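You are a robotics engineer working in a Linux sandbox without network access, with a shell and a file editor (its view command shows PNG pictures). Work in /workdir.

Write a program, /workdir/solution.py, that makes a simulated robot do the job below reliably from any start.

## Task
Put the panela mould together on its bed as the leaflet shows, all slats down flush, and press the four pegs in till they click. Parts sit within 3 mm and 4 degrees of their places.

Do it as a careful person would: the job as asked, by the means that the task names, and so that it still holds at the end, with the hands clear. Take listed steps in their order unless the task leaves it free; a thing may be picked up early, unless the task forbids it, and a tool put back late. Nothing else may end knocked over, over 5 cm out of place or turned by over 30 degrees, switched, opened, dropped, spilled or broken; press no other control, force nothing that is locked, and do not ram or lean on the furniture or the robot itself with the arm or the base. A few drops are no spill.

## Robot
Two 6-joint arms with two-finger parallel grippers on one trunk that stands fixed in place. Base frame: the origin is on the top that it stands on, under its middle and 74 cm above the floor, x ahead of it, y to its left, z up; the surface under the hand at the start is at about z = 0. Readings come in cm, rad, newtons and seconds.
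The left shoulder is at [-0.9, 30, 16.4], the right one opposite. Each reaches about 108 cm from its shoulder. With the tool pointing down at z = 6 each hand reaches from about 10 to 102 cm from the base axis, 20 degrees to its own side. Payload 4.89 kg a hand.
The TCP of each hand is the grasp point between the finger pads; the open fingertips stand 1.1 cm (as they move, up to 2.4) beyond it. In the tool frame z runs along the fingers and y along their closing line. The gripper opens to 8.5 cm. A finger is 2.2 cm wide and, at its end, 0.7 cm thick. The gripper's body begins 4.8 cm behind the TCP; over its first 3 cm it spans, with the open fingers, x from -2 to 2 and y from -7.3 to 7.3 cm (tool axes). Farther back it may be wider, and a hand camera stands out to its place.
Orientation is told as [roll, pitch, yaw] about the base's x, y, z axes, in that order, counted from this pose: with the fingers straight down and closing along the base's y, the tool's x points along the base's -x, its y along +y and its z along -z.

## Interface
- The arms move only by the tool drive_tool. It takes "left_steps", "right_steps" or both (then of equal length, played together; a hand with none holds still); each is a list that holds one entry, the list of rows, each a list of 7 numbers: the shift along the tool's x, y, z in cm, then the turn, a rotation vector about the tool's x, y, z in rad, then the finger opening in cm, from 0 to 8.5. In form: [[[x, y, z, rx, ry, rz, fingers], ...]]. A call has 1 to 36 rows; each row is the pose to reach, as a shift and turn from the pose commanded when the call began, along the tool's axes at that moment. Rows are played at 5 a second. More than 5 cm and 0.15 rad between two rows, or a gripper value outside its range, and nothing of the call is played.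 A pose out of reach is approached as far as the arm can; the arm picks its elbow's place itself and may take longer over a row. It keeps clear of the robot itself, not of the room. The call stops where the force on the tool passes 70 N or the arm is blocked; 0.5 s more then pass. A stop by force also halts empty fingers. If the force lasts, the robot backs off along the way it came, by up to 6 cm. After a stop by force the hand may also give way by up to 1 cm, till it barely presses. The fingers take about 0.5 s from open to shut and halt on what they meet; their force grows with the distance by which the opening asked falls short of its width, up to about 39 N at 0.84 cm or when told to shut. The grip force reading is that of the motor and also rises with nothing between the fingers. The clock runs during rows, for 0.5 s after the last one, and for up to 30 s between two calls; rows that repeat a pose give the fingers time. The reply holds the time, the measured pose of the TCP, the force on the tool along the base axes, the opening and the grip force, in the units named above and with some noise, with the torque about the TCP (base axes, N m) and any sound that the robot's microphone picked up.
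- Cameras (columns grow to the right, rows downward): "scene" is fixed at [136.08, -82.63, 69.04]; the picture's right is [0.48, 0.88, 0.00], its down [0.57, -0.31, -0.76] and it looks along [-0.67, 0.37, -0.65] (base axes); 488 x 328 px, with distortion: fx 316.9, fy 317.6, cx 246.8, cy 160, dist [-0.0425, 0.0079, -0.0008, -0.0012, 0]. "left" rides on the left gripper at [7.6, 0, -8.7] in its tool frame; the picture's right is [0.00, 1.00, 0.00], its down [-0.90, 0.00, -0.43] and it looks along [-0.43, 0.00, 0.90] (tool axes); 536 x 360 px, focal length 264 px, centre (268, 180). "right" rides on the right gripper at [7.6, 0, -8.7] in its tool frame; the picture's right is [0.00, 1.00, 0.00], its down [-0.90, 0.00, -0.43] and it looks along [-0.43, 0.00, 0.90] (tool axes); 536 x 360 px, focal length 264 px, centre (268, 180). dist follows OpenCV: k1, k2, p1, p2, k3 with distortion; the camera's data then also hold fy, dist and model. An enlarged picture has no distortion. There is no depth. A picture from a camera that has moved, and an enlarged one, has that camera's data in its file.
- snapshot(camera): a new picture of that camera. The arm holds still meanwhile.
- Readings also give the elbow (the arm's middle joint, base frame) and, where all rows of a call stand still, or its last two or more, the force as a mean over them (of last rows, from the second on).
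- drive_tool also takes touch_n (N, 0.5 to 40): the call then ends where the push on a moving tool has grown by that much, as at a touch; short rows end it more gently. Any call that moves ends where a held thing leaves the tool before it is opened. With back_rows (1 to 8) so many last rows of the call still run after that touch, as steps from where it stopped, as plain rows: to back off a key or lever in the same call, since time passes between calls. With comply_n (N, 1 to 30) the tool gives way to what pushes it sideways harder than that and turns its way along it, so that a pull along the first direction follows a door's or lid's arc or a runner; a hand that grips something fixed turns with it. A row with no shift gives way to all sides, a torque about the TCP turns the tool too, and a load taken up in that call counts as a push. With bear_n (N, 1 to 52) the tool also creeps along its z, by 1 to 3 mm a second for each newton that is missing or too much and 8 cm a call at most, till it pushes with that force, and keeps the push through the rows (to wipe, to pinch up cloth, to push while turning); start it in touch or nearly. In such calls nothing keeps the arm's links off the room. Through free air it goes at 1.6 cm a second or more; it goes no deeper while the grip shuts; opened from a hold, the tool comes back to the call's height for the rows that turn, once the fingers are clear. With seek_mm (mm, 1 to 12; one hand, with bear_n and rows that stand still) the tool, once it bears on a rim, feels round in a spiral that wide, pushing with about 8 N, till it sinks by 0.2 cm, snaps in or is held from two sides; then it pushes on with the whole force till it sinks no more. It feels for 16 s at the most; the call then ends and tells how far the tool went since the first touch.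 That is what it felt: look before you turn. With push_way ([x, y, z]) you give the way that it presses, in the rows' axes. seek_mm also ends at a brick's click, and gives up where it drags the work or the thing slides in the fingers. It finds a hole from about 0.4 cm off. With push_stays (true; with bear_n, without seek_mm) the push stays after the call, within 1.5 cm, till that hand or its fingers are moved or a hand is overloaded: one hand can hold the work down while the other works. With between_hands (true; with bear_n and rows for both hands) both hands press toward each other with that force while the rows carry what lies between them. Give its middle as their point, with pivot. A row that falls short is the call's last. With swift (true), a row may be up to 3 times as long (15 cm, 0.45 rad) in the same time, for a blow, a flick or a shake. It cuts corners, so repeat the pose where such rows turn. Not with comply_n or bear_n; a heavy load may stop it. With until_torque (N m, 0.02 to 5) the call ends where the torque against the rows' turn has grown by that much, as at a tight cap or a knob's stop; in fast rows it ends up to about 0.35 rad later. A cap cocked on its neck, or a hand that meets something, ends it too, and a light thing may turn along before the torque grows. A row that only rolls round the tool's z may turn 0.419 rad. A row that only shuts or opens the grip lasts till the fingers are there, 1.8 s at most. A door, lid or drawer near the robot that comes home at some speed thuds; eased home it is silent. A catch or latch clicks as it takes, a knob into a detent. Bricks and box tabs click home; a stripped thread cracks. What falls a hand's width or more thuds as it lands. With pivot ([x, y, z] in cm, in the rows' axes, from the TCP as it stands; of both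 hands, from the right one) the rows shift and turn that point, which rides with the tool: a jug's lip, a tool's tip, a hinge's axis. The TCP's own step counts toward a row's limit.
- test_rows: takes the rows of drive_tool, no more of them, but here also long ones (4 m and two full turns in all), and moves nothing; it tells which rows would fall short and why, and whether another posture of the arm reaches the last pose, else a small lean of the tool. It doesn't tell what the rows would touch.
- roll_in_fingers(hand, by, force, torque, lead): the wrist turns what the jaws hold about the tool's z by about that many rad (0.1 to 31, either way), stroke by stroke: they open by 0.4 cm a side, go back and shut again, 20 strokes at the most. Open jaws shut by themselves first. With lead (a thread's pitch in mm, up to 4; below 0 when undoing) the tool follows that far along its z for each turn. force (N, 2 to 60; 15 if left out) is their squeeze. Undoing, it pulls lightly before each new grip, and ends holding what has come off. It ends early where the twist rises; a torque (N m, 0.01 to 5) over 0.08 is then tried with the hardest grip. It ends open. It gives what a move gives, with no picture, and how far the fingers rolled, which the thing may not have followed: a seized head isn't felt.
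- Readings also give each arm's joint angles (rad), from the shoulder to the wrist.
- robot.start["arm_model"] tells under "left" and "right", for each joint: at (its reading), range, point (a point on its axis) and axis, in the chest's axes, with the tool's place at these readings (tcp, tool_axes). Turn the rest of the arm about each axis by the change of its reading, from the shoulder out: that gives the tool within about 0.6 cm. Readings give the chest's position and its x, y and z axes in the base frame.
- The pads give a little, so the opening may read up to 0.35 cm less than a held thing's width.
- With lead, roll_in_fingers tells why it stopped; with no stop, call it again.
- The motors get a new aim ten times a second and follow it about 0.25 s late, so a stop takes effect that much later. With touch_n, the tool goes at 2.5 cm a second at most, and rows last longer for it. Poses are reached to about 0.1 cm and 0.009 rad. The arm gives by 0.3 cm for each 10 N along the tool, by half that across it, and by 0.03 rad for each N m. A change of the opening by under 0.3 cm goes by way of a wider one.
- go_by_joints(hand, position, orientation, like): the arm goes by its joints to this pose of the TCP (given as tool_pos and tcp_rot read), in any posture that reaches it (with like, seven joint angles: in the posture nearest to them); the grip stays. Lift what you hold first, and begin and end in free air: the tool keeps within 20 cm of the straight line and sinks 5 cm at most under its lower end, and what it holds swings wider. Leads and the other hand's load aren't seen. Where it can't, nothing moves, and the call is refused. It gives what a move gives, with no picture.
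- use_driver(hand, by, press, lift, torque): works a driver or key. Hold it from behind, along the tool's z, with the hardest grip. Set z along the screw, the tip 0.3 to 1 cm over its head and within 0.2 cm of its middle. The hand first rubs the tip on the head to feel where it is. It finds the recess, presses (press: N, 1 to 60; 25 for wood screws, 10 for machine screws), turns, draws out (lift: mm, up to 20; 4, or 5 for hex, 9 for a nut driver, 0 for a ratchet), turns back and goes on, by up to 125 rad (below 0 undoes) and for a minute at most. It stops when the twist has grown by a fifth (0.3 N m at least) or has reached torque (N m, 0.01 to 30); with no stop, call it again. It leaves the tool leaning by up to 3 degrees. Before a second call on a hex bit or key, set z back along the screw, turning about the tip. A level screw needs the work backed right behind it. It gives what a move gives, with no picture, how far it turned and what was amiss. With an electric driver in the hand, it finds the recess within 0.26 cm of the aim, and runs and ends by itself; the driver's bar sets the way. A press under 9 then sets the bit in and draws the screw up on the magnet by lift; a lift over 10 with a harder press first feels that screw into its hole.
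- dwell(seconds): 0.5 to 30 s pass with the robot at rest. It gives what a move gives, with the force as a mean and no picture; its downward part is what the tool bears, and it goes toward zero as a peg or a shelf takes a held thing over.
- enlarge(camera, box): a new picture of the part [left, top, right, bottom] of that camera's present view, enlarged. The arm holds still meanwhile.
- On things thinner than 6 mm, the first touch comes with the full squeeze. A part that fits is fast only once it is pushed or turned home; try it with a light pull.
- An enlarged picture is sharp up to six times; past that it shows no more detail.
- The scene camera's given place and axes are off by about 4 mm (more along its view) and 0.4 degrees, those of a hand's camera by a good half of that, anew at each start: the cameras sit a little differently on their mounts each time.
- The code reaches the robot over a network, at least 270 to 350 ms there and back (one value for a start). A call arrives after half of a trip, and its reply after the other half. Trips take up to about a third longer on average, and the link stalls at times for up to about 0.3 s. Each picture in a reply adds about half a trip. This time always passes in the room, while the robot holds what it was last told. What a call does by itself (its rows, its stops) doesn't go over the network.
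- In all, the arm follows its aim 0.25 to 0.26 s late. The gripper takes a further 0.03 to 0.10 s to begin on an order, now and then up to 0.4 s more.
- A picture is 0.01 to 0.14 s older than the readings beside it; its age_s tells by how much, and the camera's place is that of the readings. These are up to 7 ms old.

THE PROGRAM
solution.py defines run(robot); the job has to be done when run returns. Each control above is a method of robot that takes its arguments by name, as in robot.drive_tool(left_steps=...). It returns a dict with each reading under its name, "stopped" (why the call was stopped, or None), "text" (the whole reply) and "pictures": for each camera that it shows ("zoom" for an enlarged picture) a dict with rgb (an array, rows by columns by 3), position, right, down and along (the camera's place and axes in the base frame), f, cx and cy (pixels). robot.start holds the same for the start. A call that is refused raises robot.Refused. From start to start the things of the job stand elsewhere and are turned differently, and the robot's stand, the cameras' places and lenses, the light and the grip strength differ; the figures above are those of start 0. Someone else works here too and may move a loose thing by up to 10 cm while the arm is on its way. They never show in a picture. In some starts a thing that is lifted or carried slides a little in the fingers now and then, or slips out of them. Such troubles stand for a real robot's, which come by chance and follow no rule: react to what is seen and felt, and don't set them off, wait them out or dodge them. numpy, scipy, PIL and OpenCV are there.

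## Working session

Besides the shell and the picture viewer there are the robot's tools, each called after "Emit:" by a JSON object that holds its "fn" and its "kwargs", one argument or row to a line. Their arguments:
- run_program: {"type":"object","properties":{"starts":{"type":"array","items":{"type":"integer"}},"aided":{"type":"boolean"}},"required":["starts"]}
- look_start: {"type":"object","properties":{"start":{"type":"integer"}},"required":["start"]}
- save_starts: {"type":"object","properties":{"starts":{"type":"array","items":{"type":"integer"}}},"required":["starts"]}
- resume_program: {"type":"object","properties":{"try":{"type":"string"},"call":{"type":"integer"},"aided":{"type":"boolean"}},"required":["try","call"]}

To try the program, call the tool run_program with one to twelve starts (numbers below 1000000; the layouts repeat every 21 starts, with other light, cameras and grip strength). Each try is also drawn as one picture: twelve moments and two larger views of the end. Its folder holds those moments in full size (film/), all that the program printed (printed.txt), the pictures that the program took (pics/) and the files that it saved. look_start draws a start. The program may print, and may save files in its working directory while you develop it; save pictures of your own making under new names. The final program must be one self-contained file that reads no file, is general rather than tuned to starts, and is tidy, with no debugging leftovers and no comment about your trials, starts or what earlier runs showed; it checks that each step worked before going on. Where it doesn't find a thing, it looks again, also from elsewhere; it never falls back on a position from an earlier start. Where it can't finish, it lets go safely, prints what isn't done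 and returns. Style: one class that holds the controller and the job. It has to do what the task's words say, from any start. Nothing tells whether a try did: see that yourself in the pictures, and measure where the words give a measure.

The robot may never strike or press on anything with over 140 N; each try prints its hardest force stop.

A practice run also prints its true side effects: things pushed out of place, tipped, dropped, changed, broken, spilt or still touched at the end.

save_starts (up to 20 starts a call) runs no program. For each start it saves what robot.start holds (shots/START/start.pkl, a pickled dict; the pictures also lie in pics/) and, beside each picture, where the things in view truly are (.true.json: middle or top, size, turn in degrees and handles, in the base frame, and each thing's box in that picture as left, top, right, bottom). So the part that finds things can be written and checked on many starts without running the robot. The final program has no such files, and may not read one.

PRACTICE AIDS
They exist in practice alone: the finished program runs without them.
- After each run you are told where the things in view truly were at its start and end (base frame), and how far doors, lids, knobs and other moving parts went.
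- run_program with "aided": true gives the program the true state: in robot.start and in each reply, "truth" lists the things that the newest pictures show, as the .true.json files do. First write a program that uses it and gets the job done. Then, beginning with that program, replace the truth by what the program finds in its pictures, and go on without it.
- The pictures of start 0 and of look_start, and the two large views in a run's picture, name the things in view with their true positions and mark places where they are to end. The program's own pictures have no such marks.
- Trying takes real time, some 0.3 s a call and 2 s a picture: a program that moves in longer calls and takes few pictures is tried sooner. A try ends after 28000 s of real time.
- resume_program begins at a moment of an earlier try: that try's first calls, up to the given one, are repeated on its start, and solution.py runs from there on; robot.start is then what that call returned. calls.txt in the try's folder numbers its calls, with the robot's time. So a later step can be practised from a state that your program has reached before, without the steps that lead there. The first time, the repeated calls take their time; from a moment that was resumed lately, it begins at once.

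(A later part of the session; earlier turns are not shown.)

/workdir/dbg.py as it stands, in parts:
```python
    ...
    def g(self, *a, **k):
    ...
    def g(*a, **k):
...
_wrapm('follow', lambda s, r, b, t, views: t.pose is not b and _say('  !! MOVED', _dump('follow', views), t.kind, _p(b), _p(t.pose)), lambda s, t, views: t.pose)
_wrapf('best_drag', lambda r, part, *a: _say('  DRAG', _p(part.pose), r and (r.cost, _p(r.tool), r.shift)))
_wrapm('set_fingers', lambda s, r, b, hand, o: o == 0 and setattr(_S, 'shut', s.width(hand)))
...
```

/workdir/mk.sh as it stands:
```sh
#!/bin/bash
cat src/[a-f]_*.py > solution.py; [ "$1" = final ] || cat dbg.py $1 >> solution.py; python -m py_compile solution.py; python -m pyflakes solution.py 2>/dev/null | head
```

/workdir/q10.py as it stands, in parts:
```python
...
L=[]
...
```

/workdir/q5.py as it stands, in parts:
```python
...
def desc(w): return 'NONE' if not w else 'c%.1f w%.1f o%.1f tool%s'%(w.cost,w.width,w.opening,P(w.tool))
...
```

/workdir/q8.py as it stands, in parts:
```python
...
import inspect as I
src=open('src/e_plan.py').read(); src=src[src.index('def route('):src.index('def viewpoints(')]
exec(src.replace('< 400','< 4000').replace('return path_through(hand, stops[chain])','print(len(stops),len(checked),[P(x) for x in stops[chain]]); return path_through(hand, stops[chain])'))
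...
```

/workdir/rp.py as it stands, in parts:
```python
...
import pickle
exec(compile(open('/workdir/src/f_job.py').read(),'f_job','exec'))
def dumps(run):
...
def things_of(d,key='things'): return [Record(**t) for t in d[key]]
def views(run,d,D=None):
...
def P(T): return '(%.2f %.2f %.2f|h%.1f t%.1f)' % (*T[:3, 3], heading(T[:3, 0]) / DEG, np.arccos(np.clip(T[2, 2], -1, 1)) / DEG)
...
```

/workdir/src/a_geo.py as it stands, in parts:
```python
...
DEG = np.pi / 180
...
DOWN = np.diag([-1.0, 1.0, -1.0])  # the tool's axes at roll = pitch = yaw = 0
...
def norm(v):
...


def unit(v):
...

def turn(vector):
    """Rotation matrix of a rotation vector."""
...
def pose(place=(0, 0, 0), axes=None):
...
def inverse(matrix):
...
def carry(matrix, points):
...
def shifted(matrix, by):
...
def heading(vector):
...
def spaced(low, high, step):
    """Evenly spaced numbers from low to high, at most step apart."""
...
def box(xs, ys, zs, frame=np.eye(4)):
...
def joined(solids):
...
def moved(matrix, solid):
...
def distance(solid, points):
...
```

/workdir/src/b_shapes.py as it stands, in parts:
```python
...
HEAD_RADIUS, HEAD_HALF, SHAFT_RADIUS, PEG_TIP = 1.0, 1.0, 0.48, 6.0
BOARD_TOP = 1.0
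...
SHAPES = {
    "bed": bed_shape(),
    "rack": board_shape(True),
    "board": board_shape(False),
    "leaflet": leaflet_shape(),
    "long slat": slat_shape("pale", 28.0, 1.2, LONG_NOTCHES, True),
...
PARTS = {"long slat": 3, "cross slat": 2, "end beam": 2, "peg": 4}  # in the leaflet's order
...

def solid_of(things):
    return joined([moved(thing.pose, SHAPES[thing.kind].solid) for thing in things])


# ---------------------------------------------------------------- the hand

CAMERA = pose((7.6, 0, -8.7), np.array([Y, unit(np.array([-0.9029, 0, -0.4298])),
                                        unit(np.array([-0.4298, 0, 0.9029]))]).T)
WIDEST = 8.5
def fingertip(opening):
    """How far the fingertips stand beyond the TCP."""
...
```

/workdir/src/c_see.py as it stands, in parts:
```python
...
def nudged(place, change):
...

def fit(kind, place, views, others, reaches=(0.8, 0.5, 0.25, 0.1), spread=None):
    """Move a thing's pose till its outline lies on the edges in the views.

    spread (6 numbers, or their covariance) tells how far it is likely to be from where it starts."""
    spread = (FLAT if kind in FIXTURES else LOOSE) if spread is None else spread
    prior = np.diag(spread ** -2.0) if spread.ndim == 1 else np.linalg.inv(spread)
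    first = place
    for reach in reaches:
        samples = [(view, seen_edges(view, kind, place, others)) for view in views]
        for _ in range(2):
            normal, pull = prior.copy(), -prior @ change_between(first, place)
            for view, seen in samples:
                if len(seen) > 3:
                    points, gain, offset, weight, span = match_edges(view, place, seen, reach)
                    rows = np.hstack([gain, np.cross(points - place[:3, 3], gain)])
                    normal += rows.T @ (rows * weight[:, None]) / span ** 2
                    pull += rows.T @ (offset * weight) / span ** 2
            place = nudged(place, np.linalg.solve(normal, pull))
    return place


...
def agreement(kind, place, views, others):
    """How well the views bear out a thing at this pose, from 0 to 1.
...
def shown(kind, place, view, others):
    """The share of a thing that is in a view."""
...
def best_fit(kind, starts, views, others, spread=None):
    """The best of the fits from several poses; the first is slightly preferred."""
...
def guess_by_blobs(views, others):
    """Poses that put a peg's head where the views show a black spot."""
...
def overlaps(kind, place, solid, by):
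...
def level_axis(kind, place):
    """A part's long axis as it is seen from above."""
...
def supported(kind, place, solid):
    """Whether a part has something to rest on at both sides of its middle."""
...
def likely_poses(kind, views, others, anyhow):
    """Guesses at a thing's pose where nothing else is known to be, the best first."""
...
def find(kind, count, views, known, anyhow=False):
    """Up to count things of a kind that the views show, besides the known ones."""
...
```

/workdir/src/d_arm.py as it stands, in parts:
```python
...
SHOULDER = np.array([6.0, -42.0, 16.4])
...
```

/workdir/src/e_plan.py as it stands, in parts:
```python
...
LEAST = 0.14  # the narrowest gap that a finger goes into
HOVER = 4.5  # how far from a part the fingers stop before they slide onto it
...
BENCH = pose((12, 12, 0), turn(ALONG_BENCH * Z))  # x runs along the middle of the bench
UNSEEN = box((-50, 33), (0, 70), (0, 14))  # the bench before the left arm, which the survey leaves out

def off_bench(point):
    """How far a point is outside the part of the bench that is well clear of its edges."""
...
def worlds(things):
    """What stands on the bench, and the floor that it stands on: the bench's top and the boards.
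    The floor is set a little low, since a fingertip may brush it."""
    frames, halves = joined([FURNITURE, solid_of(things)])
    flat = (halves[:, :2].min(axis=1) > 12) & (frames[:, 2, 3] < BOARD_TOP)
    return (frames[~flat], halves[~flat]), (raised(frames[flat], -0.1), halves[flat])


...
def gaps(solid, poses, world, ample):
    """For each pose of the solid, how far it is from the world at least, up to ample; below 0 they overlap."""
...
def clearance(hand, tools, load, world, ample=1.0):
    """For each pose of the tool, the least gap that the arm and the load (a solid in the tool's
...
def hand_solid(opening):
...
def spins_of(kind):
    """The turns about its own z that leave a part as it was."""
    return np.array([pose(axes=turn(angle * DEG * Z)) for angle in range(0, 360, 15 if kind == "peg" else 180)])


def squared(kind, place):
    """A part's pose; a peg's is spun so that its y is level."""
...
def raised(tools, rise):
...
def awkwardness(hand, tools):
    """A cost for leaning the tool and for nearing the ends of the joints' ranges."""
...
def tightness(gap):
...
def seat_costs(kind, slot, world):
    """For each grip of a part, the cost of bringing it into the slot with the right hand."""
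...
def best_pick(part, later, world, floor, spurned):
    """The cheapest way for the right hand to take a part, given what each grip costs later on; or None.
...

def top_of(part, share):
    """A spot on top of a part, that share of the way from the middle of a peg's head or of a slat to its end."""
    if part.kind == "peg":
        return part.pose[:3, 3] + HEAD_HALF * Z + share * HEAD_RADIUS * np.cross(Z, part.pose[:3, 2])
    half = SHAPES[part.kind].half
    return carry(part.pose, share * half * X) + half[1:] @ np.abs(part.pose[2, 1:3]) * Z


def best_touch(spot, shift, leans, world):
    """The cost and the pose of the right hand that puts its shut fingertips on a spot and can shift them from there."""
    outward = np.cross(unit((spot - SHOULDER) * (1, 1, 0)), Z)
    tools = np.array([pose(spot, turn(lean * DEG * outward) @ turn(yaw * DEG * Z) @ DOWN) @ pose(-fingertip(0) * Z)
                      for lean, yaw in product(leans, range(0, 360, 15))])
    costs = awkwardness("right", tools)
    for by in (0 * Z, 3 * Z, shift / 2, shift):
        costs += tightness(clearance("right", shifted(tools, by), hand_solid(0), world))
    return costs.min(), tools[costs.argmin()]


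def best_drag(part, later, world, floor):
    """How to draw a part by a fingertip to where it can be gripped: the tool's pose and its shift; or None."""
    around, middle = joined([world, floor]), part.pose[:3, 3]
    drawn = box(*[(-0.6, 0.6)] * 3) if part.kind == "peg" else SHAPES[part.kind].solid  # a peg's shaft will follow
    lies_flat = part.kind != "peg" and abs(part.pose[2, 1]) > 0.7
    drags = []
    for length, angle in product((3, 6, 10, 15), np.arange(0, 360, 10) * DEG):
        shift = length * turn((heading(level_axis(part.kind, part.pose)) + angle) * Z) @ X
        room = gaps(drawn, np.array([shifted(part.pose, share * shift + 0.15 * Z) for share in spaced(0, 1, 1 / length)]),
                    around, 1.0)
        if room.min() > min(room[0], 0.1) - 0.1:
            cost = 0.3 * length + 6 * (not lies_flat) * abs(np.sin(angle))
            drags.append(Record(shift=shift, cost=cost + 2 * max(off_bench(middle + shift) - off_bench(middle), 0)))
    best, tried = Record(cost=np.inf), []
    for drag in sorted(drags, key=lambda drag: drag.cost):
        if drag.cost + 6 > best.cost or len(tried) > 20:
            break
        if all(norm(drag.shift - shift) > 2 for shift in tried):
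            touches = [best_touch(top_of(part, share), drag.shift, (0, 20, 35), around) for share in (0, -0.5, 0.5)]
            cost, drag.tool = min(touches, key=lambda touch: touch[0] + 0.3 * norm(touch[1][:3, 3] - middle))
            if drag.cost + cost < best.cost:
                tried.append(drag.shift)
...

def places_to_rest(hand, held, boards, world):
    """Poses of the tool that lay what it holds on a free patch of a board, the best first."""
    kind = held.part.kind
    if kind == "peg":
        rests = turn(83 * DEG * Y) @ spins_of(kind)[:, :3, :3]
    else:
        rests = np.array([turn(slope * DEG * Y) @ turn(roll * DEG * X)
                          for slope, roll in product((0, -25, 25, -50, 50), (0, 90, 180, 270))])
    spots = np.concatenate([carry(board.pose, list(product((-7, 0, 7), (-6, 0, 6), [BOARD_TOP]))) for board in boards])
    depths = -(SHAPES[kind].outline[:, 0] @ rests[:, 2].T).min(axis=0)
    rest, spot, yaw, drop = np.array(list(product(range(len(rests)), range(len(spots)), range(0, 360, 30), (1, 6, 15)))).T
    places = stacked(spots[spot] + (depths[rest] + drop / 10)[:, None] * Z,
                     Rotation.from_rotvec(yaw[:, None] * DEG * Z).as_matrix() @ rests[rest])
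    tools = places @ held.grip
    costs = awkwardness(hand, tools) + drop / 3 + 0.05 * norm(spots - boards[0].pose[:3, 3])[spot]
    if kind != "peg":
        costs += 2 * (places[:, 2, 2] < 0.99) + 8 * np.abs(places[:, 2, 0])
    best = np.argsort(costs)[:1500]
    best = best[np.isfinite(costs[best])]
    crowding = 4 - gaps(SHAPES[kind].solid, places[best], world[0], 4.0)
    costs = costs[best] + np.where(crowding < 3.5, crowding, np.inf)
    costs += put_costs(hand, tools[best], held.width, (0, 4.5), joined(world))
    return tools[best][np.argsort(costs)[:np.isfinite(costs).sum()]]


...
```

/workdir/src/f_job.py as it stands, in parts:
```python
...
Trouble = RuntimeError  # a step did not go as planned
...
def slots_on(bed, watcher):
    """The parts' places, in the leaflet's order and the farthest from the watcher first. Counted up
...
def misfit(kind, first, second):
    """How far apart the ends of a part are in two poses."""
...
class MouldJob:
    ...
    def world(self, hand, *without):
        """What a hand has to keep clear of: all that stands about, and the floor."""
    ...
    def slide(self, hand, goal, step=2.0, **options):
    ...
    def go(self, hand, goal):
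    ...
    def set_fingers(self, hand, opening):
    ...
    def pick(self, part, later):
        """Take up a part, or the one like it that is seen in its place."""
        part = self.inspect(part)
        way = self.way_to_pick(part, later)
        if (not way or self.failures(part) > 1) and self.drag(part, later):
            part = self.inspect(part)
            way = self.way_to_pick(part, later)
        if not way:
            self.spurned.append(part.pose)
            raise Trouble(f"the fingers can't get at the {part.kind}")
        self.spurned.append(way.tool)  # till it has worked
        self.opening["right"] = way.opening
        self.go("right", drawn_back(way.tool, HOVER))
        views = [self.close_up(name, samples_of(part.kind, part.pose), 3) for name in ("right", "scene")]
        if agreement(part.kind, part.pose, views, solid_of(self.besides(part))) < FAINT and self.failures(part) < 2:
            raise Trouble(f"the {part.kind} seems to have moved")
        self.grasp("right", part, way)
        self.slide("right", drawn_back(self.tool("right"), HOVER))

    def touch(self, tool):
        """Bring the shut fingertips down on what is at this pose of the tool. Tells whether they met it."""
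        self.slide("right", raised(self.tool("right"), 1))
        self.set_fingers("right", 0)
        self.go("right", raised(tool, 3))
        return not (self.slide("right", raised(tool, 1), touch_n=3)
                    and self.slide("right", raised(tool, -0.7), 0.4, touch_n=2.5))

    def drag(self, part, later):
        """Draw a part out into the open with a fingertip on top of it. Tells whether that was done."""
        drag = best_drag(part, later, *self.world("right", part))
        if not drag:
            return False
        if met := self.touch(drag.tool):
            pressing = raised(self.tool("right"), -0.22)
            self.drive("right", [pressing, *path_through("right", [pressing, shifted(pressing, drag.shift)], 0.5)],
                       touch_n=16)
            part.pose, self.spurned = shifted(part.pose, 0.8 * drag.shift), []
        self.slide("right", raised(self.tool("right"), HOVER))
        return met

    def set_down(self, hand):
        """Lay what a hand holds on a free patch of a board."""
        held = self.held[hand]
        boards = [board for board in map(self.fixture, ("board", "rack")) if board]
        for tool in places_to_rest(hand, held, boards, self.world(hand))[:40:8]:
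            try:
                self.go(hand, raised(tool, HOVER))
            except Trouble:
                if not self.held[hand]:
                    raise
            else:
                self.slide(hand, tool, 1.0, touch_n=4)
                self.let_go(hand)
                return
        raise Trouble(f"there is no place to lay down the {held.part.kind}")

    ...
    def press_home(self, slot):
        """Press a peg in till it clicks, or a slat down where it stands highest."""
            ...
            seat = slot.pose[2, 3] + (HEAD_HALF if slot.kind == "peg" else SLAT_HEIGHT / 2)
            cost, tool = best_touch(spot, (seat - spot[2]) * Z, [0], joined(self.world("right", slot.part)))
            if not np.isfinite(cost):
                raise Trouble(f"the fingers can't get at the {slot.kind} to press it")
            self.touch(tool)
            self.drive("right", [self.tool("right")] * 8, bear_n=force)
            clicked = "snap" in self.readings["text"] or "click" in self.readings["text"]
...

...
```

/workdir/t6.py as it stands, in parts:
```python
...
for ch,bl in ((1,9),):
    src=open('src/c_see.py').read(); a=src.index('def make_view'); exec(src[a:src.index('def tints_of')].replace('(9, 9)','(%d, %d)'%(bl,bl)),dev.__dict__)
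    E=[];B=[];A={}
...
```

View /workdir/v/a.png

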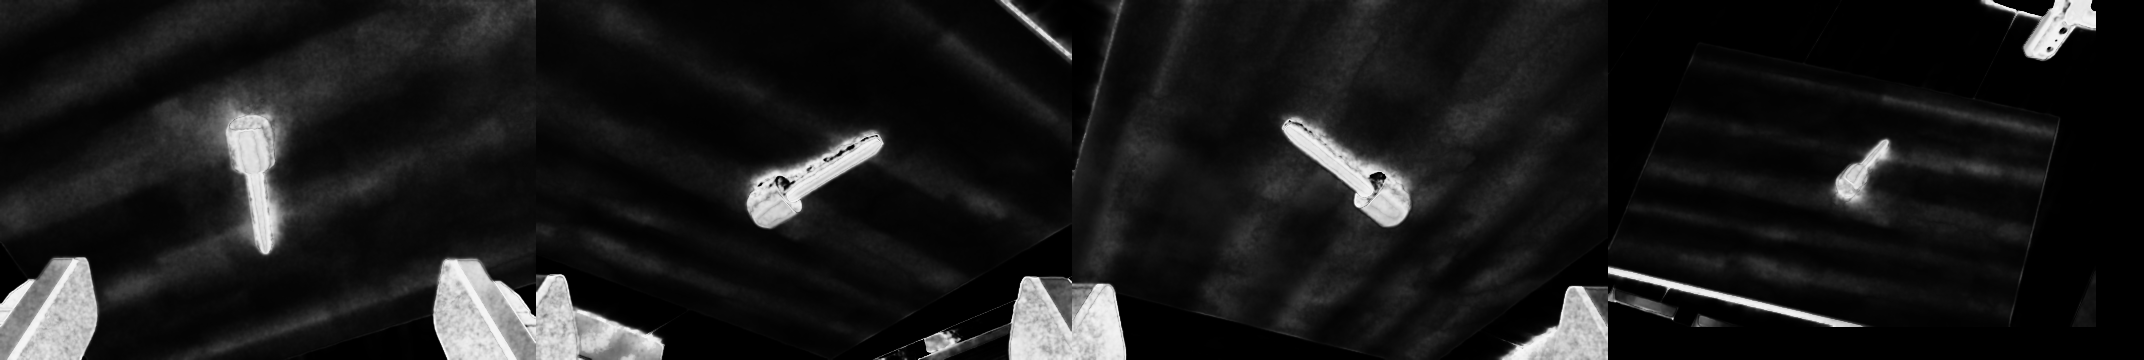

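```bash
cd /workdir && cat >> q10.py <<'EOF'
K=[t for t in T if t is not peg]
print([(t.kind,P(t.pose)) for t in K if t.kind in ('peg','board')])
G_=list(guess_by_blobs(V,others)); print(len(G_),[g[0,:3,3].round(1).tolist() for g in G_[:8] if len(g)])
L=likely_poses('peg',V,others,False); print([P(x) for x in L[:5]])
for x in L[:3]:
    q=fit('peg',x,V,others); print(P(q),agreement('peg',q,V,others),supported('peg',q,others),overlaps('peg',q,others,.35))
print([(P(t.pose),t.score) for t in find('peg',1,V,K)])
EOF
python q10.py | tail -8
```

```text
scene 0.3003052626483977 0.022023292823049063 0.54457223 peg [-0.901 -0.039 -0.224] board [-0.501 -0.009 -0.169] bench [5.07  0.231 0.325]
[('board', '(40.06 -13.21 0.00|h52.5 t0.0)'), ('peg', '(64.40 -53.70 7.70|h-42.0 t0.0)'), ('peg', '(48.05 -38.99 7.70|h-42.0 t0.0)'), ('peg', '(74.93 -57.03 2.08|h-114.3 t83.2)')]
63 [[40.9, -12.9, 2.0], [40.5, -12.3, 2.5], [39.9, -12.0, 2.0], [41.3, -12.4, 2.5], [39.5, -10.9, 2.0], [40.2, -11.4, 2.5], [38.9, -10.2, 2.0], [38.4, -9.3, 2.0]]
['(40.86 -12.93 2.00|h-55.4 t80.0)', '(40.86 -12.93 2.00|h-54.0 t90.0)', '(40.86 -12.93 2.00|h-58.4 t70.0)', '(40.86 -12.93 2.00|h-48.6 t70.0)', '(40.86 -12.93 2.00|h-46.2 t80.0)']
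(40.75 -12.64 2.08|h-75.0 t78.1) 0.6292668283604529 True True
(40.75 -12.64 2.05|h-82.5 t83.6) 0.741231904773385 True False
(40.76 -12.63 2.06|h-58.1 t70.9) 0.6000351833031934 True True
[]
```

```bash
cd /workdir && python - <<'EOF'
s=open('src/c_see.py').read()
s=s.replace('''def fit(kind, place, views, others,''','''def floor_under(points, solid):
    """The height of the bench, or of a board of the solid, under each point."""
    boards = is_flat(solid)
    return BOARD_TOP * (distance((solid[0][boards], solid[1][boards]), points * (1, 1, 0) + Z * BOARD_TOP / 2) < -0.2)


def fit(kind, place, views, others,''')
s=s.replace('''            place = nudged(place, np.linalg.solve(normal, pull))
    return place
''','''            points = carry(place, SHAPES[kind].outline[:, 0])
            sunk = floor_under(points, others) - points[:, 2] - 0.05
            if kind in PARTS and sunk.max() > 0:
                row = np.concatenate([Z, np.cross(points[sunk.argmax()] - place[:3, 3], Z)])
                normal, pull = normal + np.outer(row, row) * 100 / reach ** 2, pull + row * sunk.max() * 100 / reach ** 2
            place = nudged(place, np.linalg.solve(normal, pull))
    return place
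''')
open('src/c_see.py','w').write(s)
s=open('src/a_geo.py').read()
open('src/a_geo.py','w').write(s)
s=open('src/b_shapes.py').read()
s=s.replace('''def solid_of(things):
    return joined([moved(thing.pose, SHAPES[thing.kind].solid) for thing in things])
''','''def solid_of(things):
    return joined([moved(thing.pose, SHAPES[thing.kind].solid) for thing in things])


def is_flat(solid):
    """Which of the boxes are the bench's top or a board."""
    return (solid[1][:, :2].min(axis=1) > 12) & (solid[0][:, 2, 3] < BOARD_TOP)
''')
open('src/b_shapes.py','w').write(s)
s=open('src/e_plan.py').read()
s=s.replace('''    flat = (halves[:, :2].min(axis=1) > 12) & (frames[:, 2, 3] < BOARD_TOP)
''','''    flat = is_flat((frames, halves))
''')
open('src/e_plan.py','w').write(s)
EOF
python q10.py | tail -4
cat > q11.py <<'EOF'
from q5 import *
# every inspected peg: logged pose vs. refit vs. multi-start
for run in sys.argv[1:]:
    D=dumps(run)
    for k,d in enumerate(D):
        if not d or d['tag']!='take_in' or len(d['views'])!=4: continue
        T=things_of(d); V=None
        for t in T:
            if t.kind!='peg' or t.pose[2,3]>6.5: continue
            V=V or views(run,d,D); others=solid_of(x for x in T if x is not t)
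            if sum(shown('peg',t.pose,v,others)>.6 for v in V)<3: continue
            p,sc=best_fit('peg',[t.pose],V,others); q=squared('peg',t.pose)
            p2,sc2=best_fit('peg',[p]+[q@pose(axes=turn(a*DEG*ax)) for a in (-6,6) for ax in (X,Y)]+[q@pose(a*Z) for a in (-.5,.5)],V,others)
            sc0=agreement('peg',t.pose,V,others)
            if sc2>sc0+.03 or misfit('peg',t.pose,p2)>.2: print(run,k,'%.2f %.2f %.2f'%(sc0,sc,sc2),'moved %.2f %.2f'%(misfit('peg',t.pose,p),misfit('peg',p,p2)),P(t.pose),P(p2),flush=True)
EOF
time python q11.py 017_start{23,27,28,29,30,32,33}
```

```text
(40.75 -12.64 2.05|h-21.7 t83.6) 0.7294632367596596 True False
(40.75 -12.64 2.05|h-83.1 t83.6) 0.7370194155554904 True False
(40.75 -12.65 2.06|h-87.7 t83.1) 0.7171371042513366 True False
[('(40.75 -12.64 2.05|h-21.7 t83.6)', np.float64(0.7294632367596596))]
017_start30 41 0.57 0.64 0.63 moved 0.39 0.02 (72.58 -52.92 0.98|h-112.3 t80.6) (72.58 -52.90 1.06|h-72.7 t83.5)
017_start30 47 0.49 0.72 0.73 moved 0.45 0.00 (72.78 -53.08 0.77|h-179.4 t86.3) (72.61 -52.90 1.06|h161.1 t83.3)
017_start30 49 0.59 0.74 0.75 moved 0.43 0.00 (72.57 -52.91 0.69|h163.2 t87.1) (72.60 -52.91 1.05|h-163.5 t83.4)
017_start30 51 0.59 0.72 0.73 moved 0.63 0.00 (72.61 -52.90 1.03|h-53.5 t89.5) (72.62 -52.91 1.06|h-160.9 t83.3)
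017_start32 45 0.65 0.75 0.75 moved 0.31 0.01 (76.42 -50.40 1.08|h22.3 t93.8) (76.42 -50.39 1.06|h47.6 t96.7)
017_start32 49 0.66 0.70 0.70 moved 0.24 0.01 (74.92 -57.00 2.06|h-120.5 t81.1) (74.93 -57.00 2.07|h-144.7 t83.3)
017_start32 50 0.59 0.70 0.71 moved 0.34 0.01 (74.74 -56.85 2.04|h-122.7 t80.3) (74.74 -56.83 2.05|h-156.8 t83.0)
017_start32 55 0.64 0.68 0.68 moved 0.27 0.01 (74.75 -56.86 2.08|h-123.6 t80.3) (74.75 -56.84 2.06|h-138.0 t83.0)
real	2m26.643s
user	2m15.940s
sys	0m1.247s
```

```bash
cd /workdir && grep -a -A3 "DRAG" runs/016_start[345]/log.txt runs/015_start4/log.txt | cut -c1-220; grep -a -m1 -A3 DRAG runs/017_start30/log.txt | cut -c1-200; cat mkr.py; cat x1.py; python rp.py 017_start30 38
```

```text
runs/016_start3/log.txt:[411|857|198]   DRAG (85.53 -55.38 1.98|h-85.3 t83.8) (np.float64(10.159366594617323), '(85.53 -55.38 5.35|h135.0 t180.0)', array([ 0.55, -2.95,  0.  ]))
runs/016_start3/log.txt-[416|877|198]    stop stopped in row 5 (right hand): the force on the tool changed by as muc [] (85.49 -55.39 5.31|h134.8 t180.0) [0.4, -2.1, 1.3] 0.01
runs/016_start3/log.txt-[426|896|204]  take_in #39 4  peg(85.91 -54.68 2.06|h-146.5 t83.5)0.67 [0, 0, 0, 1]
runs/016_start3/log.txt-[428|906|205]  grasp right (88.50 -53.81 3.24|h-56.8 t173.5) w7.0 o8.2 cost12.8 grip (-0.70 -1.47 -2.50|h180.0 t90.0)
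--
runs/016_start4/log.txt:[181|389|124]   DRAG (28.51 -5.47 0.59|h-133.8 t90.3) (np.float64(8.794861990359868), '(28.51 -5.47 3.57|h180.0 t180.0)', array([0.72, 2.91, 0.  ]))
runs/016_start4/log.txt-[186|413|124]    stop stopped in row 5 (right hand): the force on the tool changed by as muc [] (28.47 -5.51 3.59|h-179.7 t179.6) [-0.5, -0.2, 0.1] 0.01
runs/016_start4/log.txt-[197|437|127]  take_in #17 4  cros(29.07 -3.46 0.60|h-133.9 t90.3)0.82 end (33.21 -10.94 2.80|h46.9 t0.2)0.80 [0, 1, 2, 4]
runs/016_start4/log.txt-[199|445|128]  grasp right (27.81 -4.75 2.52|h-133.9 t179.7) w3.6 o4.3 cost9.4 grip (-1.81 -1.92 0.00|h180.0 t90.0)
[111|265|129]   DRAG (99.31 -70.11 0.84|h55.0 t102.1) (np.float64(17.32688874131075), '(98.54 -69.88 4.02|h-179.0 t160.0)', array([-4.91, -3.44,  0.  ]))
[116|307|129]    stop stopped in row 4 (right hand): the force on the tool changed by as muc [] (98.51 -69.83 4.35|h-179.1 t160.0) [0.3, -0.3, 1.2] 0.01
[117|310|129]    stop stopped in row 13 (right hand): the force on the tool changed by as mu [] (94.54 -72.66 4.42|h-179.0 t159.8) [0.0, 0.1, 0.0] 0.01
[126|325|134]  take_in #10 4  long(96.11 -73.48 0.58|h50.1 t90.0)0.74 [1, 2, 2, 4]
"""mkr.py run dump_no [extra.py]: solution.py that resumes with the job's state from that dump"""
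from rp import *
import base64,zlib,subprocess
run,k=sys.argv[1],int(sys.argv[2]); D=dumps(run)
tints=[x['tints'] for x in D[1:] if x['tints']][-1]; mounts={}
for d in D[1:]:
    for v in d['views']: mounts[v['name']]=inverse(v['given'])@v['pose']
sv={}
for n in mounts:
    p=load(f'runs/{run}/pics/000_{n}.png'); v=make_view(p,new_camera()); sv[n]=dict(size=v.size,f=v.f,centre=v.centre,given=v.given)
st=dict(things=D[k]['things'],mounts=mounts,tints={n:t[::2].astype(np.float16) for n,t in tints.items()},sv=sv)
body=open(sys.argv[3]).read() if len(sys.argv)>3 else ''
open('resume_.py','w').write('''
import base64 as _b, zlib as _z
def _survey(self):
    _S.job = self
    st = _pickle.loads(_z.decompress(_b.b64decode(%r)))
    self.things = [Record(**t) for t in st['things']]
    for n, c in self.cameras.items(): c.mount, c.tints = st['mounts'][n], np.tile(st['tints'][n].astype(np.float32), (14, 1)); self.start_views[n] = Record(**st['sv'][n])
    self.unknown = NOTHING
    self.call('dwell', seconds=0.5)
    self.opening = {h: self.width(h) for h in HANDS}
    self.slots = slots_on(self.fixture('bed').pose, self.watch()[:3, 3])
    for slot in self.slots:
        slot.part = next((t for t in self.things if t.kind == slot.kind and norm((t.pose - slot.pose)[:3, 3]) < .3), None)
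    experiment(self)
def experiment(self): pass
MouldJob.survey = _survey
'''%base64.b64encode(zlib.compress(pickle.dumps(st))).decode()+body)
subprocess.run(['./mk.sh','resume_.py']); print('resume at call',max(v['n'] for v in D[k]['views']))
def experiment(self):
    part = self.loose('cross slat')[0]
    way = np.array([-1, 1, 0]) / 2 ** .5
    for force, by in ((3, 2.5), (6, 2.5)):
        spot = part.pose[:3, 3] + 0.6 * Z + way * 0.8
        tool = pose(spot + fingertip(0) * Z, turn(45 * DEG * Z) @ DOWN)
        self.set_fingers('right', 0)
        self.go('right', raised(tool, 2))
        self.slide('right', raised(tool, -.5), .5, touch_n=2)
        _say(self.readings['right_ft_force'])
        here = self.tool('right')
        self.slide('right', shifted(here, way * by), .5, bear_n=force)
        _say(self.readings['right_ft_force'], _p(self.tool('right')), self.readings['text'][-400:])
        self.slide('right', raised(self.tool('right'), 4))
        part = self.inspect(part)
    raise KeyError
```

View /workdir/v/a.png

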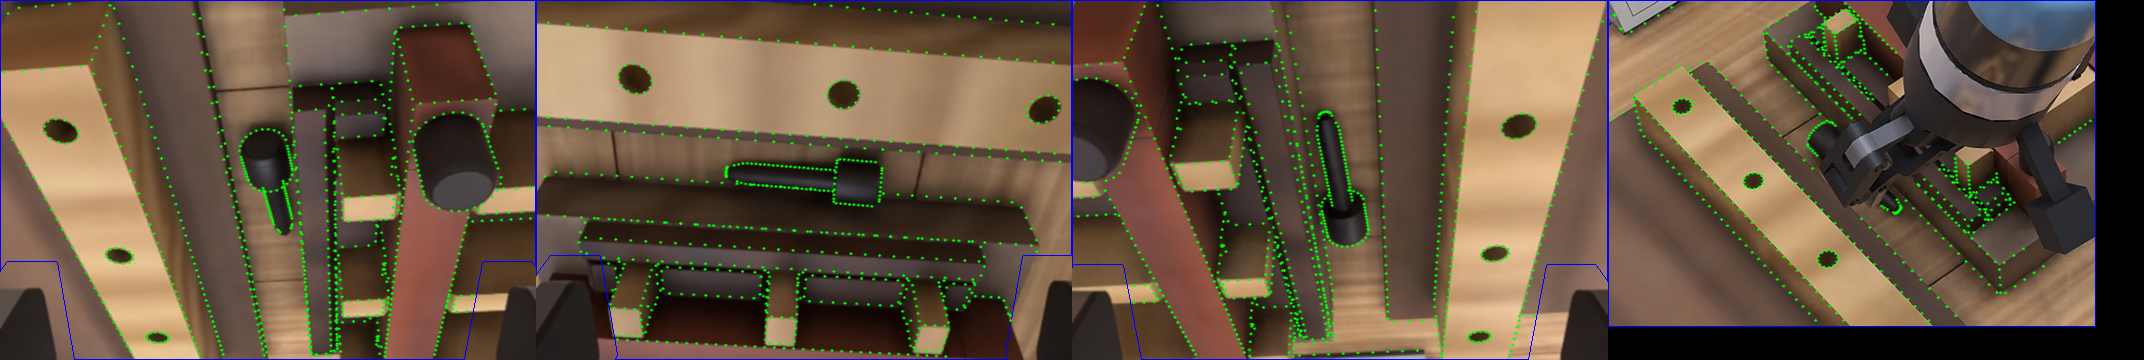

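```bash
cd /workdir && python - <<'EOF'
s=open('src/e_plan.py').read()
old=s[s.index('def top_of('):s.index('def places_to_rest(')]
new='''def top_of(part, share):
    """A spot on top of a part: on a peg's head, or that share of the way from a slat's middle to its end."""
    if part.kind == "peg":
        return part.pose[:3, 3] + HEAD_HALF * Z
    half = SHAPES[part.kind].half
    return carry(part.pose, share * half * X) + half[1:] @ np.abs(part.pose[2, 1:3]) * Z


def touches(spots, leans, yaws):
    """Poses of the right hand that put its shut fingertips on the spots, leaning outward by these degrees."""
    outward = np.cross(unit((spots[0] - SHOULDER) * (1, 1, 0)), Z)
    return np.array([pose(spot, turn(lean * DEG * outward) @ turn(yaw * Z) @ DOWN) @ pose(-fingertip(0) * Z)
                     for spot, lean, yaw in product(spots, leans, yaws)])


def stroke_costs(tools, shift, world):
    """For each pose of the right hand, the cost of coming down to it with shut fingers and shifting from there."""
    costs = awkwardness("right", tools)
    for by in (3 * Z, *spaced(0, 1, 2 / max(norm(shift), 2))[:, None] * shift):
        left = np.flatnonzero(np.isfinite(costs))
        gap = clearance("right", shifted(tools[left], by), hand_solid(0), world)
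        costs[left] = np.maximum(costs[left], awkwardness("right", tools[left]) + tightness(gap))
    return costs


def best_stroke(part, shift, world):
    """How a fingertip best shifts a part: a slat by drawing on its top, a peg by pushing its head."""
    if part.kind == "peg":
        way, aside = unit(shift), np.cross(Z, unit(shift))
        offsets = np.array([off * aside + rise * Z for off, rise in product((0, -0.4, 0.4, -0.8, 0.8), (0.15, 0.5))])
        tools = touches(part.pose[:3, 3] - 2.3 * way + offsets, (0, 15), heading(aside) + np.array([0, np.pi]))
        costs = np.repeat(2 * norm(offsets), 4) + tightness(gaps(hand_solid(0), tools, solid_of([part]), 1.0)).clip(0)
        shift = shift + 0.6 * way
    else:
        tools = touches([top_of(part, share) for share in (0, -0.5, 0.5)], (0, 20, 35), ALL_ROUND)
        costs = 0.3 * norm((tools[:, :3, 3] - part.pose[:3, 3])[:, :2])
    costs += stroke_costs(tools, shift, world)
    return Record(cost=costs.min(), tool=tools[costs.argmin()], shift=shift)


def best_shift(part, later, world, floor):
    """The stroke that best brings a part to where it can be gripped, or None."""
    around, middle = joined([world, floor]), part.pose[:3, 3]
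    body = box(*[(-0.5, 0.5)] * 3) if part.kind == "peg" else SHAPES[part.kind].solid  # a peg's shaft will follow
    lies_flat = part.kind != "peg" and abs(part.pose[2, 1]) > 0.7
    options = []
    for length, angle in product((3, 6, 10, 15, 20), np.arange(0, 360, 5) * DEG):
        shift = length * turn((heading(level_axis(part.kind, part.pose)) + angle) * Z) @ X
        places = np.array([shifted(part.pose, share * shift + 0.15 * Z) for share in spaced(0, 1, 1 / length)])
        room = gaps(body, places, around, 1.0)
        if room.min() > min(room[0], 0.1) - 0.1:
            cost = 0.3 * length + 6 * (not lies_flat) * abs(np.sin(angle))
            options.append((cost + 2 * max(off_bench(middle + shift) - off_bench(middle), 0), shift))
    best, tried = Record(cost=np.inf), []
    for cost, shift in sorted(options, key=lambda option: option[0]):
        if cost + 3 < best.cost and len(tried) < 24 and all(norm(shift - other) > 2 for other in tried):
            stroke = best_stroke(part, shift, around)
            if cost + stroke.cost + 3 < best.cost:
                tried.append(shift)
                way = best_pick(Record(kind=part.kind, pose=shifted(part.pose, shift)), later, world, floor, [])
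                stroke.cost += cost + (way.cost if way else 30)
                best = min(best, stroke, key=lambda one: one.cost)
    return best if np.isfinite(best.cost) else None


'''
s=s.replace(old,new)
s=s.replace('''UNSEEN = box(''','''ALL_ROUND = np.arange(0, 360, 15) * DEG
UNSEEN = box(''')
s=s.replace('''for angle in range(0, 360, 15 if kind == "peg" else 180)])''','''for angle in (ALL_ROUND if kind == "peg" else (0, np.pi))])''').replace("pose(axes=turn(angle * DEG * Z)) for angle in (ALL_ROUND","pose(axes=turn(angle * Z)) for angle in (ALL_ROUND")
open('src/e_plan.py','w').write(s)
s=open('src/f_job.py').read()
old=s[s.index('    def touch(self'):s.index('    def set_down(')]
new='''    def touch(self, tool, beyond):
        """Bring the shut fingertips down to this pose of the tool and that far beyond, or till they meet something."""
        self.slide("right", raised(self.tool("right"), 1))
        self.set_fingers("right", 0)
        self.go("right", raised(tool, 3))
        if self.slide("right", raised(tool, 1), touch_n=3):
            self.slide("right", raised(tool, -beyond), 0.4, touch_n=2.5)

    def shift(self, part, later):
        """Bring a part out into the open with a fingertip. Tells whether there was a way to."""
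        stroke = best_shift(part, later, *self.world("right", part))
        if not stroke:
            return False
        on_top = part.kind != "peg"
        self.touch(stroke.tool, 0.7 * on_top)
        if on_top:
            self.slide("right", raised(self.tool("right"), -0.25))
        start = self.tool("right")
        self.slide("right", shifted(start, stroke.shift), 0.5, touch_n=8 if on_top else 4)
        part.pose, self.spurned = shifted(part.pose, 0.9 * (self.tool("right") - start)[:3, 3]), []
        self.slide("right", shifted(self.tool("right"), 0.4 * Z - 0.3 * unit(stroke.shift)))
        self.slide("right", raised(self.tool("right"), HOVER))
        return True

'''
s=s.replace(old,new)
s=s.replace("self.drag(part, later)","self.shift(part, later)")
s=s.replace('''            cost, tool = best_touch(spot, (seat - spot[2]) * Z, [0], joined(self.world("right", slot.part)))
            if not np.isfinite(cost):
                raise Trouble(f"the fingers can't get at the {slot.kind} to press it")
            self.touch(tool)
''','''            tools = touches([spot], [0], ALL_ROUND)
            costs = stroke_costs(tools, (seat - spot[2]) * Z, joined(self.world("right", slot.part)))
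            if not np.isfinite(costs.min()):
                raise Trouble(f"the fingers can't get at the {slot.kind} to press it")
            tool = tools[costs.argmin()]
            self.touch(tool, 0.7)
''')
open('src/f_job.py','w').write(s)
s=open('dbg.py').read()
s=s.replace("'best_drag'","'best_shift'"); open('dbg.py','w').write(s)
for f in ('q5.py','q7.py'):
    s=open(f).read().replace('best_drag','best_shift'); open(f,'w').write(s)
EOF
cat > q12.py <<'EOF'
from q5 import *
def case(run,k,kind,xy):
    D=dumps(run);T=things_of(D[k]); part=min([t for t in T if t.kind==kind],key=lambda t:norm(t.pose[:2,3]-xy))
    W=worlds([t for t in T if t is not part]); bed=[t for t in T if t.kind=='bed'][0]
    slot=[s for s in slots_on(bed.pose,np.array([30,30,0])) if s.kind==kind][-1]
    later=np.minimum(seat_costs(kind,slot,joined(worlds([t for t in T if t.kind!=kind]))),7)
    return part,later,W,T
if __name__=='__main__':
  for c in (('017_start30',38,'peg',(72,-52)),('017_start32',42,'peg',(74.4,-57.3)),('017_start32',42,'peg',(76,-52)),('016_start2',47,'peg',(82,-46)),('017_start30',9,'long slat',(99,-70)),('016_start4',16,'cross slat',(28,-5))):
    part,later,W,T=case(*c); t0=time.time(); d=best_shift(part,later,*W)
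    print(c,P(part.pose),desc(best_pick(part,later,*W,[])),d and (round(d.cost,1),P(d.tool),d.shift.round(1)),'%.0fs'%(time.time()-t0),flush=True)
EOF
python q12.py
```

```text
('017_start30', 38, 'peg', (72, -52)) (72.60 -52.91 1.08|h-119.2 t83.0) NONE (np.float64(35.7), '(74.71 -51.70 3.95|h139.0 t180.0)', array([-2.4, -2.7,  0. ])) 10s
('017_start32', 42, 'peg', (74.4, -57.3)) (74.41 -57.36 2.08|h-131.3 t83.1) NONE (np.float64(14.4), '(75.54 -55.32 4.95|h141.3 t180.0)', array([-6.6, -8.3,  0. ])) 17s
('017_start32', 42, 'peg', (76, -52)) (76.14 -51.82 1.09|h73.1 t98.3) NONE (np.float64(19.0), '(74.48 -53.60 3.96|h156.2 t180.0)', array([1.5, 3.3, 0. ])) 18s
('016_start2', 47, 'peg', (82, -46)) (81.90 -46.28 2.25|h13.3 t70.6) NONE (np.float64(18.5), '(81.15 -48.45 5.12|h160.8 t180.0)', array([1.2, 3.4, 0. ])) 22s
('017_start30', 9, 'long slat', (99, -70)) (99.31 -70.11 0.84|h55.0 t102.1) NONE (np.float64(17.6), '(98.54 -69.88 4.02|h-179.0 t160.0)', array([-4.9, -3.4,  0. ])) 53s
('016_start4', 16, 'cross slat', (28, -5)) (28.51 -5.47 0.59|h-133.8 t90.3) NONE (np.float64(9.4), '(28.51 -5.47 3.57|h180.0 t180.0)', array([0.7, 2.9, 0. ])) 14s
```

```bash
cd /workdir && cat > q13.py <<'EOF'
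from q12 import *
part,later,W,T=case('017_start30',38,'peg',(72,-52)); around=joined(W); bed=[t for t in T if t.kind=='bed'][0]; rack=[t for t in T if t.kind=='rack'][0]
print(carry(inverse(bed.pose),part.pose[:3,3]),carry(inverse(rack.pose),part.pose[:3,3]),carry(inverse(rack.pose)@part.pose,(0,0,-6)))
for L in (6,10,15):
  for a in (-10,-5,0,5,10,170,175,180,185,190):
    shift=L*turn((heading(level_axis('peg',part.pose))+a*DEG)*Z)@X
    places=np.array([shifted(part.pose,sh*shift+.15*Z) for sh in spaced(0,1,1/L)]); room=gaps(box(*[(-.5,.5)]*3),places,around,1.)
    st=best_stroke(part,shift,around)
    print(L,a,(shift@bed.pose[:3,:3]).round(1),room[0].round(2),room.min().round(2),st.cost,desc(best_pick(Record(kind='peg',pose=shifted(part.pose,shift)),later,*W,[])) if np.isfinite(st.cost) else '')
EOF
python q13.py
```

```text
[-16.795   3.078   1.08 ] [-5.075 14.821  1.077] [ 0.866 15.23   0.341]
6 -10 [0.6 6.  0. ] 0.76 0.14 5.292532532903136 NONE
6 -5 [0.1 6.  0. ] 0.76 0.66 4.56318627597933 NONE
6 0 [-0.4  6.   0. ] 0.76 0.76 4.759167179134979 NONE
6 5 [-0.9  5.9  0. ] 0.76 0.34 5.019207760228468 NONE
6 10 [-1.4  5.8  0. ] 0.76 -0.18 6.328288875114922 c15.3 w7.1 o7.8 tool(70.62 -55.69 1.98|h-42.9 t165.1)
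6 170 [-0.6 -6.  -0. ] 0.76 0.64 inf 
6 175 [-0.1 -6.  -0. ] 0.76 0.76 inf 
6 180 [ 0.4 -6.  -0. ] 0.76 0.35 inf 
6 185 [ 0.9 -5.9 -0. ] 0.76 -0.17 inf 
6 190 [ 1.4 -5.8 -0. ] 0.76 -0.68 inf 
10 -10 [1.1 9.9 0. ] 0.76 -0.07 inf 
10 -5 [ 0.2 10.   0. ] 0.76 0.6 inf 
10 0 [-0.7 10.   0. ] 0.76 0.62 inf 
10 5 [-1.6  9.9  0. ] 0.76 -0.22 inf 
10 10 [-2.4  9.7  0. ] 0.76 -0.24 inf 
10 170 [-1.1 -9.9 -0. ] 0.76 0.22 inf 
10 175 [ -0.2 -10.   -0. ] 0.76 0.76 inf 
10 180 [  0.7 -10.   -0. ] 0.76 0.07 inf 
10 185 [ 1.6 -9.9 -0. ] 0.76 -0.79 inf 
10 190 [ 2.4 -9.7 -0. ] 0.76 -1.65 inf 
15 -10 [ 1.6 14.9  0. ] 0.76 -0.07 inf 
15 -5 [ 0.3 15.   0. ] 0.76 0.2 inf 
15 0 [-1. 15.  0.] 0.76 0.23 inf 
15 5 [-2.3 14.8  0. ] 0.76 -0.22 inf 
15 10 [-3.6 14.6  0. ] 0.76 -0.24 inf 
15 170 [ -1.6 -14.9  -0. ] 0.76 -0.22 inf 
15 175 [ -0.3 -15.   -0. ] 0.76 0.76 inf 
15 180 [  1. -15.  -0.] 0.76 -0.19 inf 
15 185 [  2.3 -14.8  -0. ] 0.76 -1.26 inf 
15 190 [  3.6 -14.6  -0. ] 0.76 -1.8 inf 
```

```bash
cd /workdir && cat > q13.py <<'EOF'
from q12 import *
part,later,W,T=case('017_start30',38,'peg',(72,-52)); around=joined(W)
shift=10*turn((heading(level_axis('peg',part.pose))-5*DEG)*Z)@X; way=unit(shift); aside=np.cross(Z,way)
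tools=touches([part.pose[:3,3]-2.3*way+.4*aside+.5*Z],(0,15),heading(aside)+np.array([0,np.pi]))
for t in T:
    if t is part: continue
    g=np.array([clearance('right',shifted(tools,s*shift),hand_solid(0),solid_of([t])) for s in (0,.5,.75,1)])
    if g.min()<.6: print(t.kind,P(t.pose),g.T.round(2).tolist())
print(awkwardness('right',tools))
EOF
python q13.py
```

```text
leaflet (49.80 -52.00 0.00|h135.1 t0.0) [[1.0, 1.0, 1.0, -0.11], [1.0, 1.0, 1.0, -0.11], [1.0, -1.01, -3.05, -4.9], [1.0, -1.01, -3.05, -4.9]]
bed (62.90 -38.86 0.00|h135.0 t0.0) [[0.64, 0.55, 0.51, 0.47], [0.64, 0.55, 0.51, 0.47], [0.01, -0.07, -0.09, 0.12], [0.01, -0.07, -0.09, 0.12]]
rack (86.67 -59.79 -0.00|h45.0 t0.0) [[0.58, 0.58, 0.58, 0.58], [0.58, 0.58, 0.58, 0.58], [0.74, 0.76, 0.76, 0.77], [0.74, 0.76, 0.76, 0.77]]
long slat (58.52 -43.24 4.90|h135.0 t0.0) [[1.0, 1.0, 1.0, 1.0], [1.0, 1.0, 1.0, 1.0], [0.43, 0.06, 0.54, 1.0], [0.43, 0.06, 0.54, 1.0]]
long slat (62.90 -38.86 4.90|h135.0 t0.0) [[1.0, 1.0, 1.0, 1.0], [1.0, 1.0, 1.0, 1.0], [0.18, 1.0, 1.0, 1.0], [0.18, 1.0, 1.0, 1.0]]
[0.    0.067 0.161 0.272]
```

```bash
cd /workdir && python - <<'EOF'
s=open('src/e_plan.py').read()
old=s[s.index('        way, aside = unit(shift)'):s.index('    else:\n        tools = touches([top_of')]
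new='''        way, aside = unit(shift), np.cross(Z, unit(shift))
        behind = part.pose[:3, 3] - 2.8 * way
        spots = [behind + off * aside + rise * Z for off, rise in product((0, -0.4, 0.4, -0.8, 0.8), (0.2, 0.55))]
        tools = touches(spots, (0, -8, 15), heading(aside) + np.array([0, np.pi]))
        costs = 2 * norm(tools[:, :3, 3] + fingertip(0) * tools[:, :3, 2] - behind)
        costs[gaps(hand_solid(0), tools, solid_of([part]), 1.0) < LEAST] = np.inf
        shift = shift + way
'''
s=s.replace(old,new)
s=s.replace("product((3, 6, 10, 15, 20), np.arange","product((3, 6, 9, 13, 18), np.arange")
open('src/e_plan.py','w').write(s)
EOF
sed -i "s/,('017_start30',9,'long slat',(99,-70)),('016_start4',16,'cross slat',(28,-5)))/)/" q12.py; python q12.py; python mkr.py 017_start30 38; sed -i 's/^def experiment(self): pass/def experiment(self):\n    for s in self.slots: s.done = bool(s.part)/' mkr.py; python mkr.py 017_start30 38
```

```text
('017_start30', 38, 'peg', (72, -52)) (72.60 -52.91 1.08|h-119.2 t83.0) NONE (np.float64(18.6), '(71.37 -55.54 4.00|h139.0 t180.0)', array([4.6, 5.3, 0. ])) 20s
('017_start32', 42, 'peg', (74.4, -57.3)) (74.41 -57.36 2.08|h-131.3 t83.1) NONE (np.float64(11.7), '(75.85 -54.93 5.00|h141.3 t180.0)', array([-6.3, -7.8,  0. ])) 17s
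('017_start32', 42, 'peg', (76, -52)) (76.14 -51.82 1.09|h73.1 t98.3) NONE (np.float64(17.6), '(77.79 -49.52 3.66|h136.2 t180.0)', array([ -9.7, -10.1,   0. ])) 18s
('016_start2', 47, 'peg', (82, -46)) (81.90 -46.28 2.25|h13.3 t70.6) NONE (np.float64(18.8), '(80.13 -48.45 4.82|h140.8 t180.0)', array([4.4, 5.4, 0. ])) 32s
resume at call 424
resume at call 424
```

```bash
cd /workdir && tail -8 solution.py | cut -c1-160 && ls runs | tail -9
```

```text
    self.opening = {h: self.width(h) for h in HANDS}
    self.slots = slots_on(self.fixture('bed').pose, self.watch()[:3, 3])
    for slot in self.slots:
        slot.part = next((t for t in self.things if t.kind == slot.kind and norm((t.pose - slot.pose)[:3, 3]) < .3), None)
    experiment(self)
def experiment(self):
    for s in self.slots: s.done = bool(s.part)
MouldJob.survey = _survey
016_start5
017_start23
017_start27
017_start28
017_start29
017_start30
017_start31
017_start32
017_start33
```

Emit:
{"fn": "resume_program", "kwargs": {
  "try": "017_start30",
  "call": 424
}}

```text
start 30: the program ran to its end; ended at 2004 s after 510 calls; force stops 0; side effects: gv end1 is still touched; picture: runs/018_start30/film.png
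truly, at the start (base frame, cm): panela mould bed middle [62.9, -38.9, 2.2], turned 135.0 degrees; long slat middle [87.8, -70.0, 2.8], turned -135.0 degrees; long slat middle [99.3, -70.1, 0.9], turned 55.0 degrees; long slat middle [85.6, -58.7, 2.8], turned -135.0 degrees; cross slat middle [63.3, -16.8, 2.5], turned 117.0 degrees; end beam middle [44.6, -17.7, 2.8], turned -135.0 degrees; cross slat middle [44.3, -9.1, 2.8], turned 64.0 degrees; end beam middle [27.3, -10.0, 2.6], turned -158.0 degrees; locking peg middle [85.2, -32.7, 3.5], turned 20.0 degrees; locking peg middle [71.8, -24.3, 3.5], turned 101.0 degrees; locking peg middle [61.7, -58.7, 3.5], turned -130.0 degrees; locking peg middle [74.3, -51.1, 0.8], turned 116.0 degrees; mould leaflet middle [43.2, -58.7, 13.3], turned 135.0 degrees; cross slat board middle [42.1, -15.2, 0.5], turned 135.0 degrees; red t-shirt middle [19.1, 15.5, 3.5]
truly, at the end (base frame, cm): panela mould bed middle [63.0, -38.9, 2.2], turned 135.0 degrees; long slat middle [58.6, -43.3, 4.9], turned -45.0 degrees; long slat middle [67.3, -34.5, 4.9], turned 135.0 degrees; long slat middle [62.9, -38.9, 4.9], turned -45.0 degrees; cross slat middle [60.4, -36.4, 4.9], turned 45.0 degrees; end beam middle [70.7, -46.7, 4.9], turned -135.0 degrees; cross slat middle [65.4, -41.4, 4.9], turned -135.0 degrees; end beam middle [55.2, -31.2, 7.6], turned -135.0 degrees; locking peg middle [83.8, -30.8, 0.8], turned 32.0 degrees; locking peg middle [70.3, -25.8, 0.8], turned 84.0 degrees; locking peg middle [78.0, -36.5, 2.7], turned 41.0 degrees; locking peg middle [61.6, -24.7, 3.5], turned 104.0 degrees; cross slat board middle [42.1, -15.2, 0.5], turned 135.0 degrees; mould leaflet middle [39.9, -64.0, 13.3], turned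 121.0 degrees; long slat board middle [86.6, -59.7, 2.3], turned 135.0 degrees
Trying again: the peg did not go home.
Trying again: the end beam did not go home.
Trying again: the end beam did not go home.
n.py", line 1994, in g
    if after: after(self, r, b, *a, **k)
              ~~~~~^^^^^^^^^^^^^^^^^^^^^
  File "solution.py", line 2004, in _call
    if self.readings['time_s'] > 2000: raise KeyError('too long')
                                       ^^^^^^^^^^^^^^^^^^^^^^^^^^
KeyError: 'too long'
```

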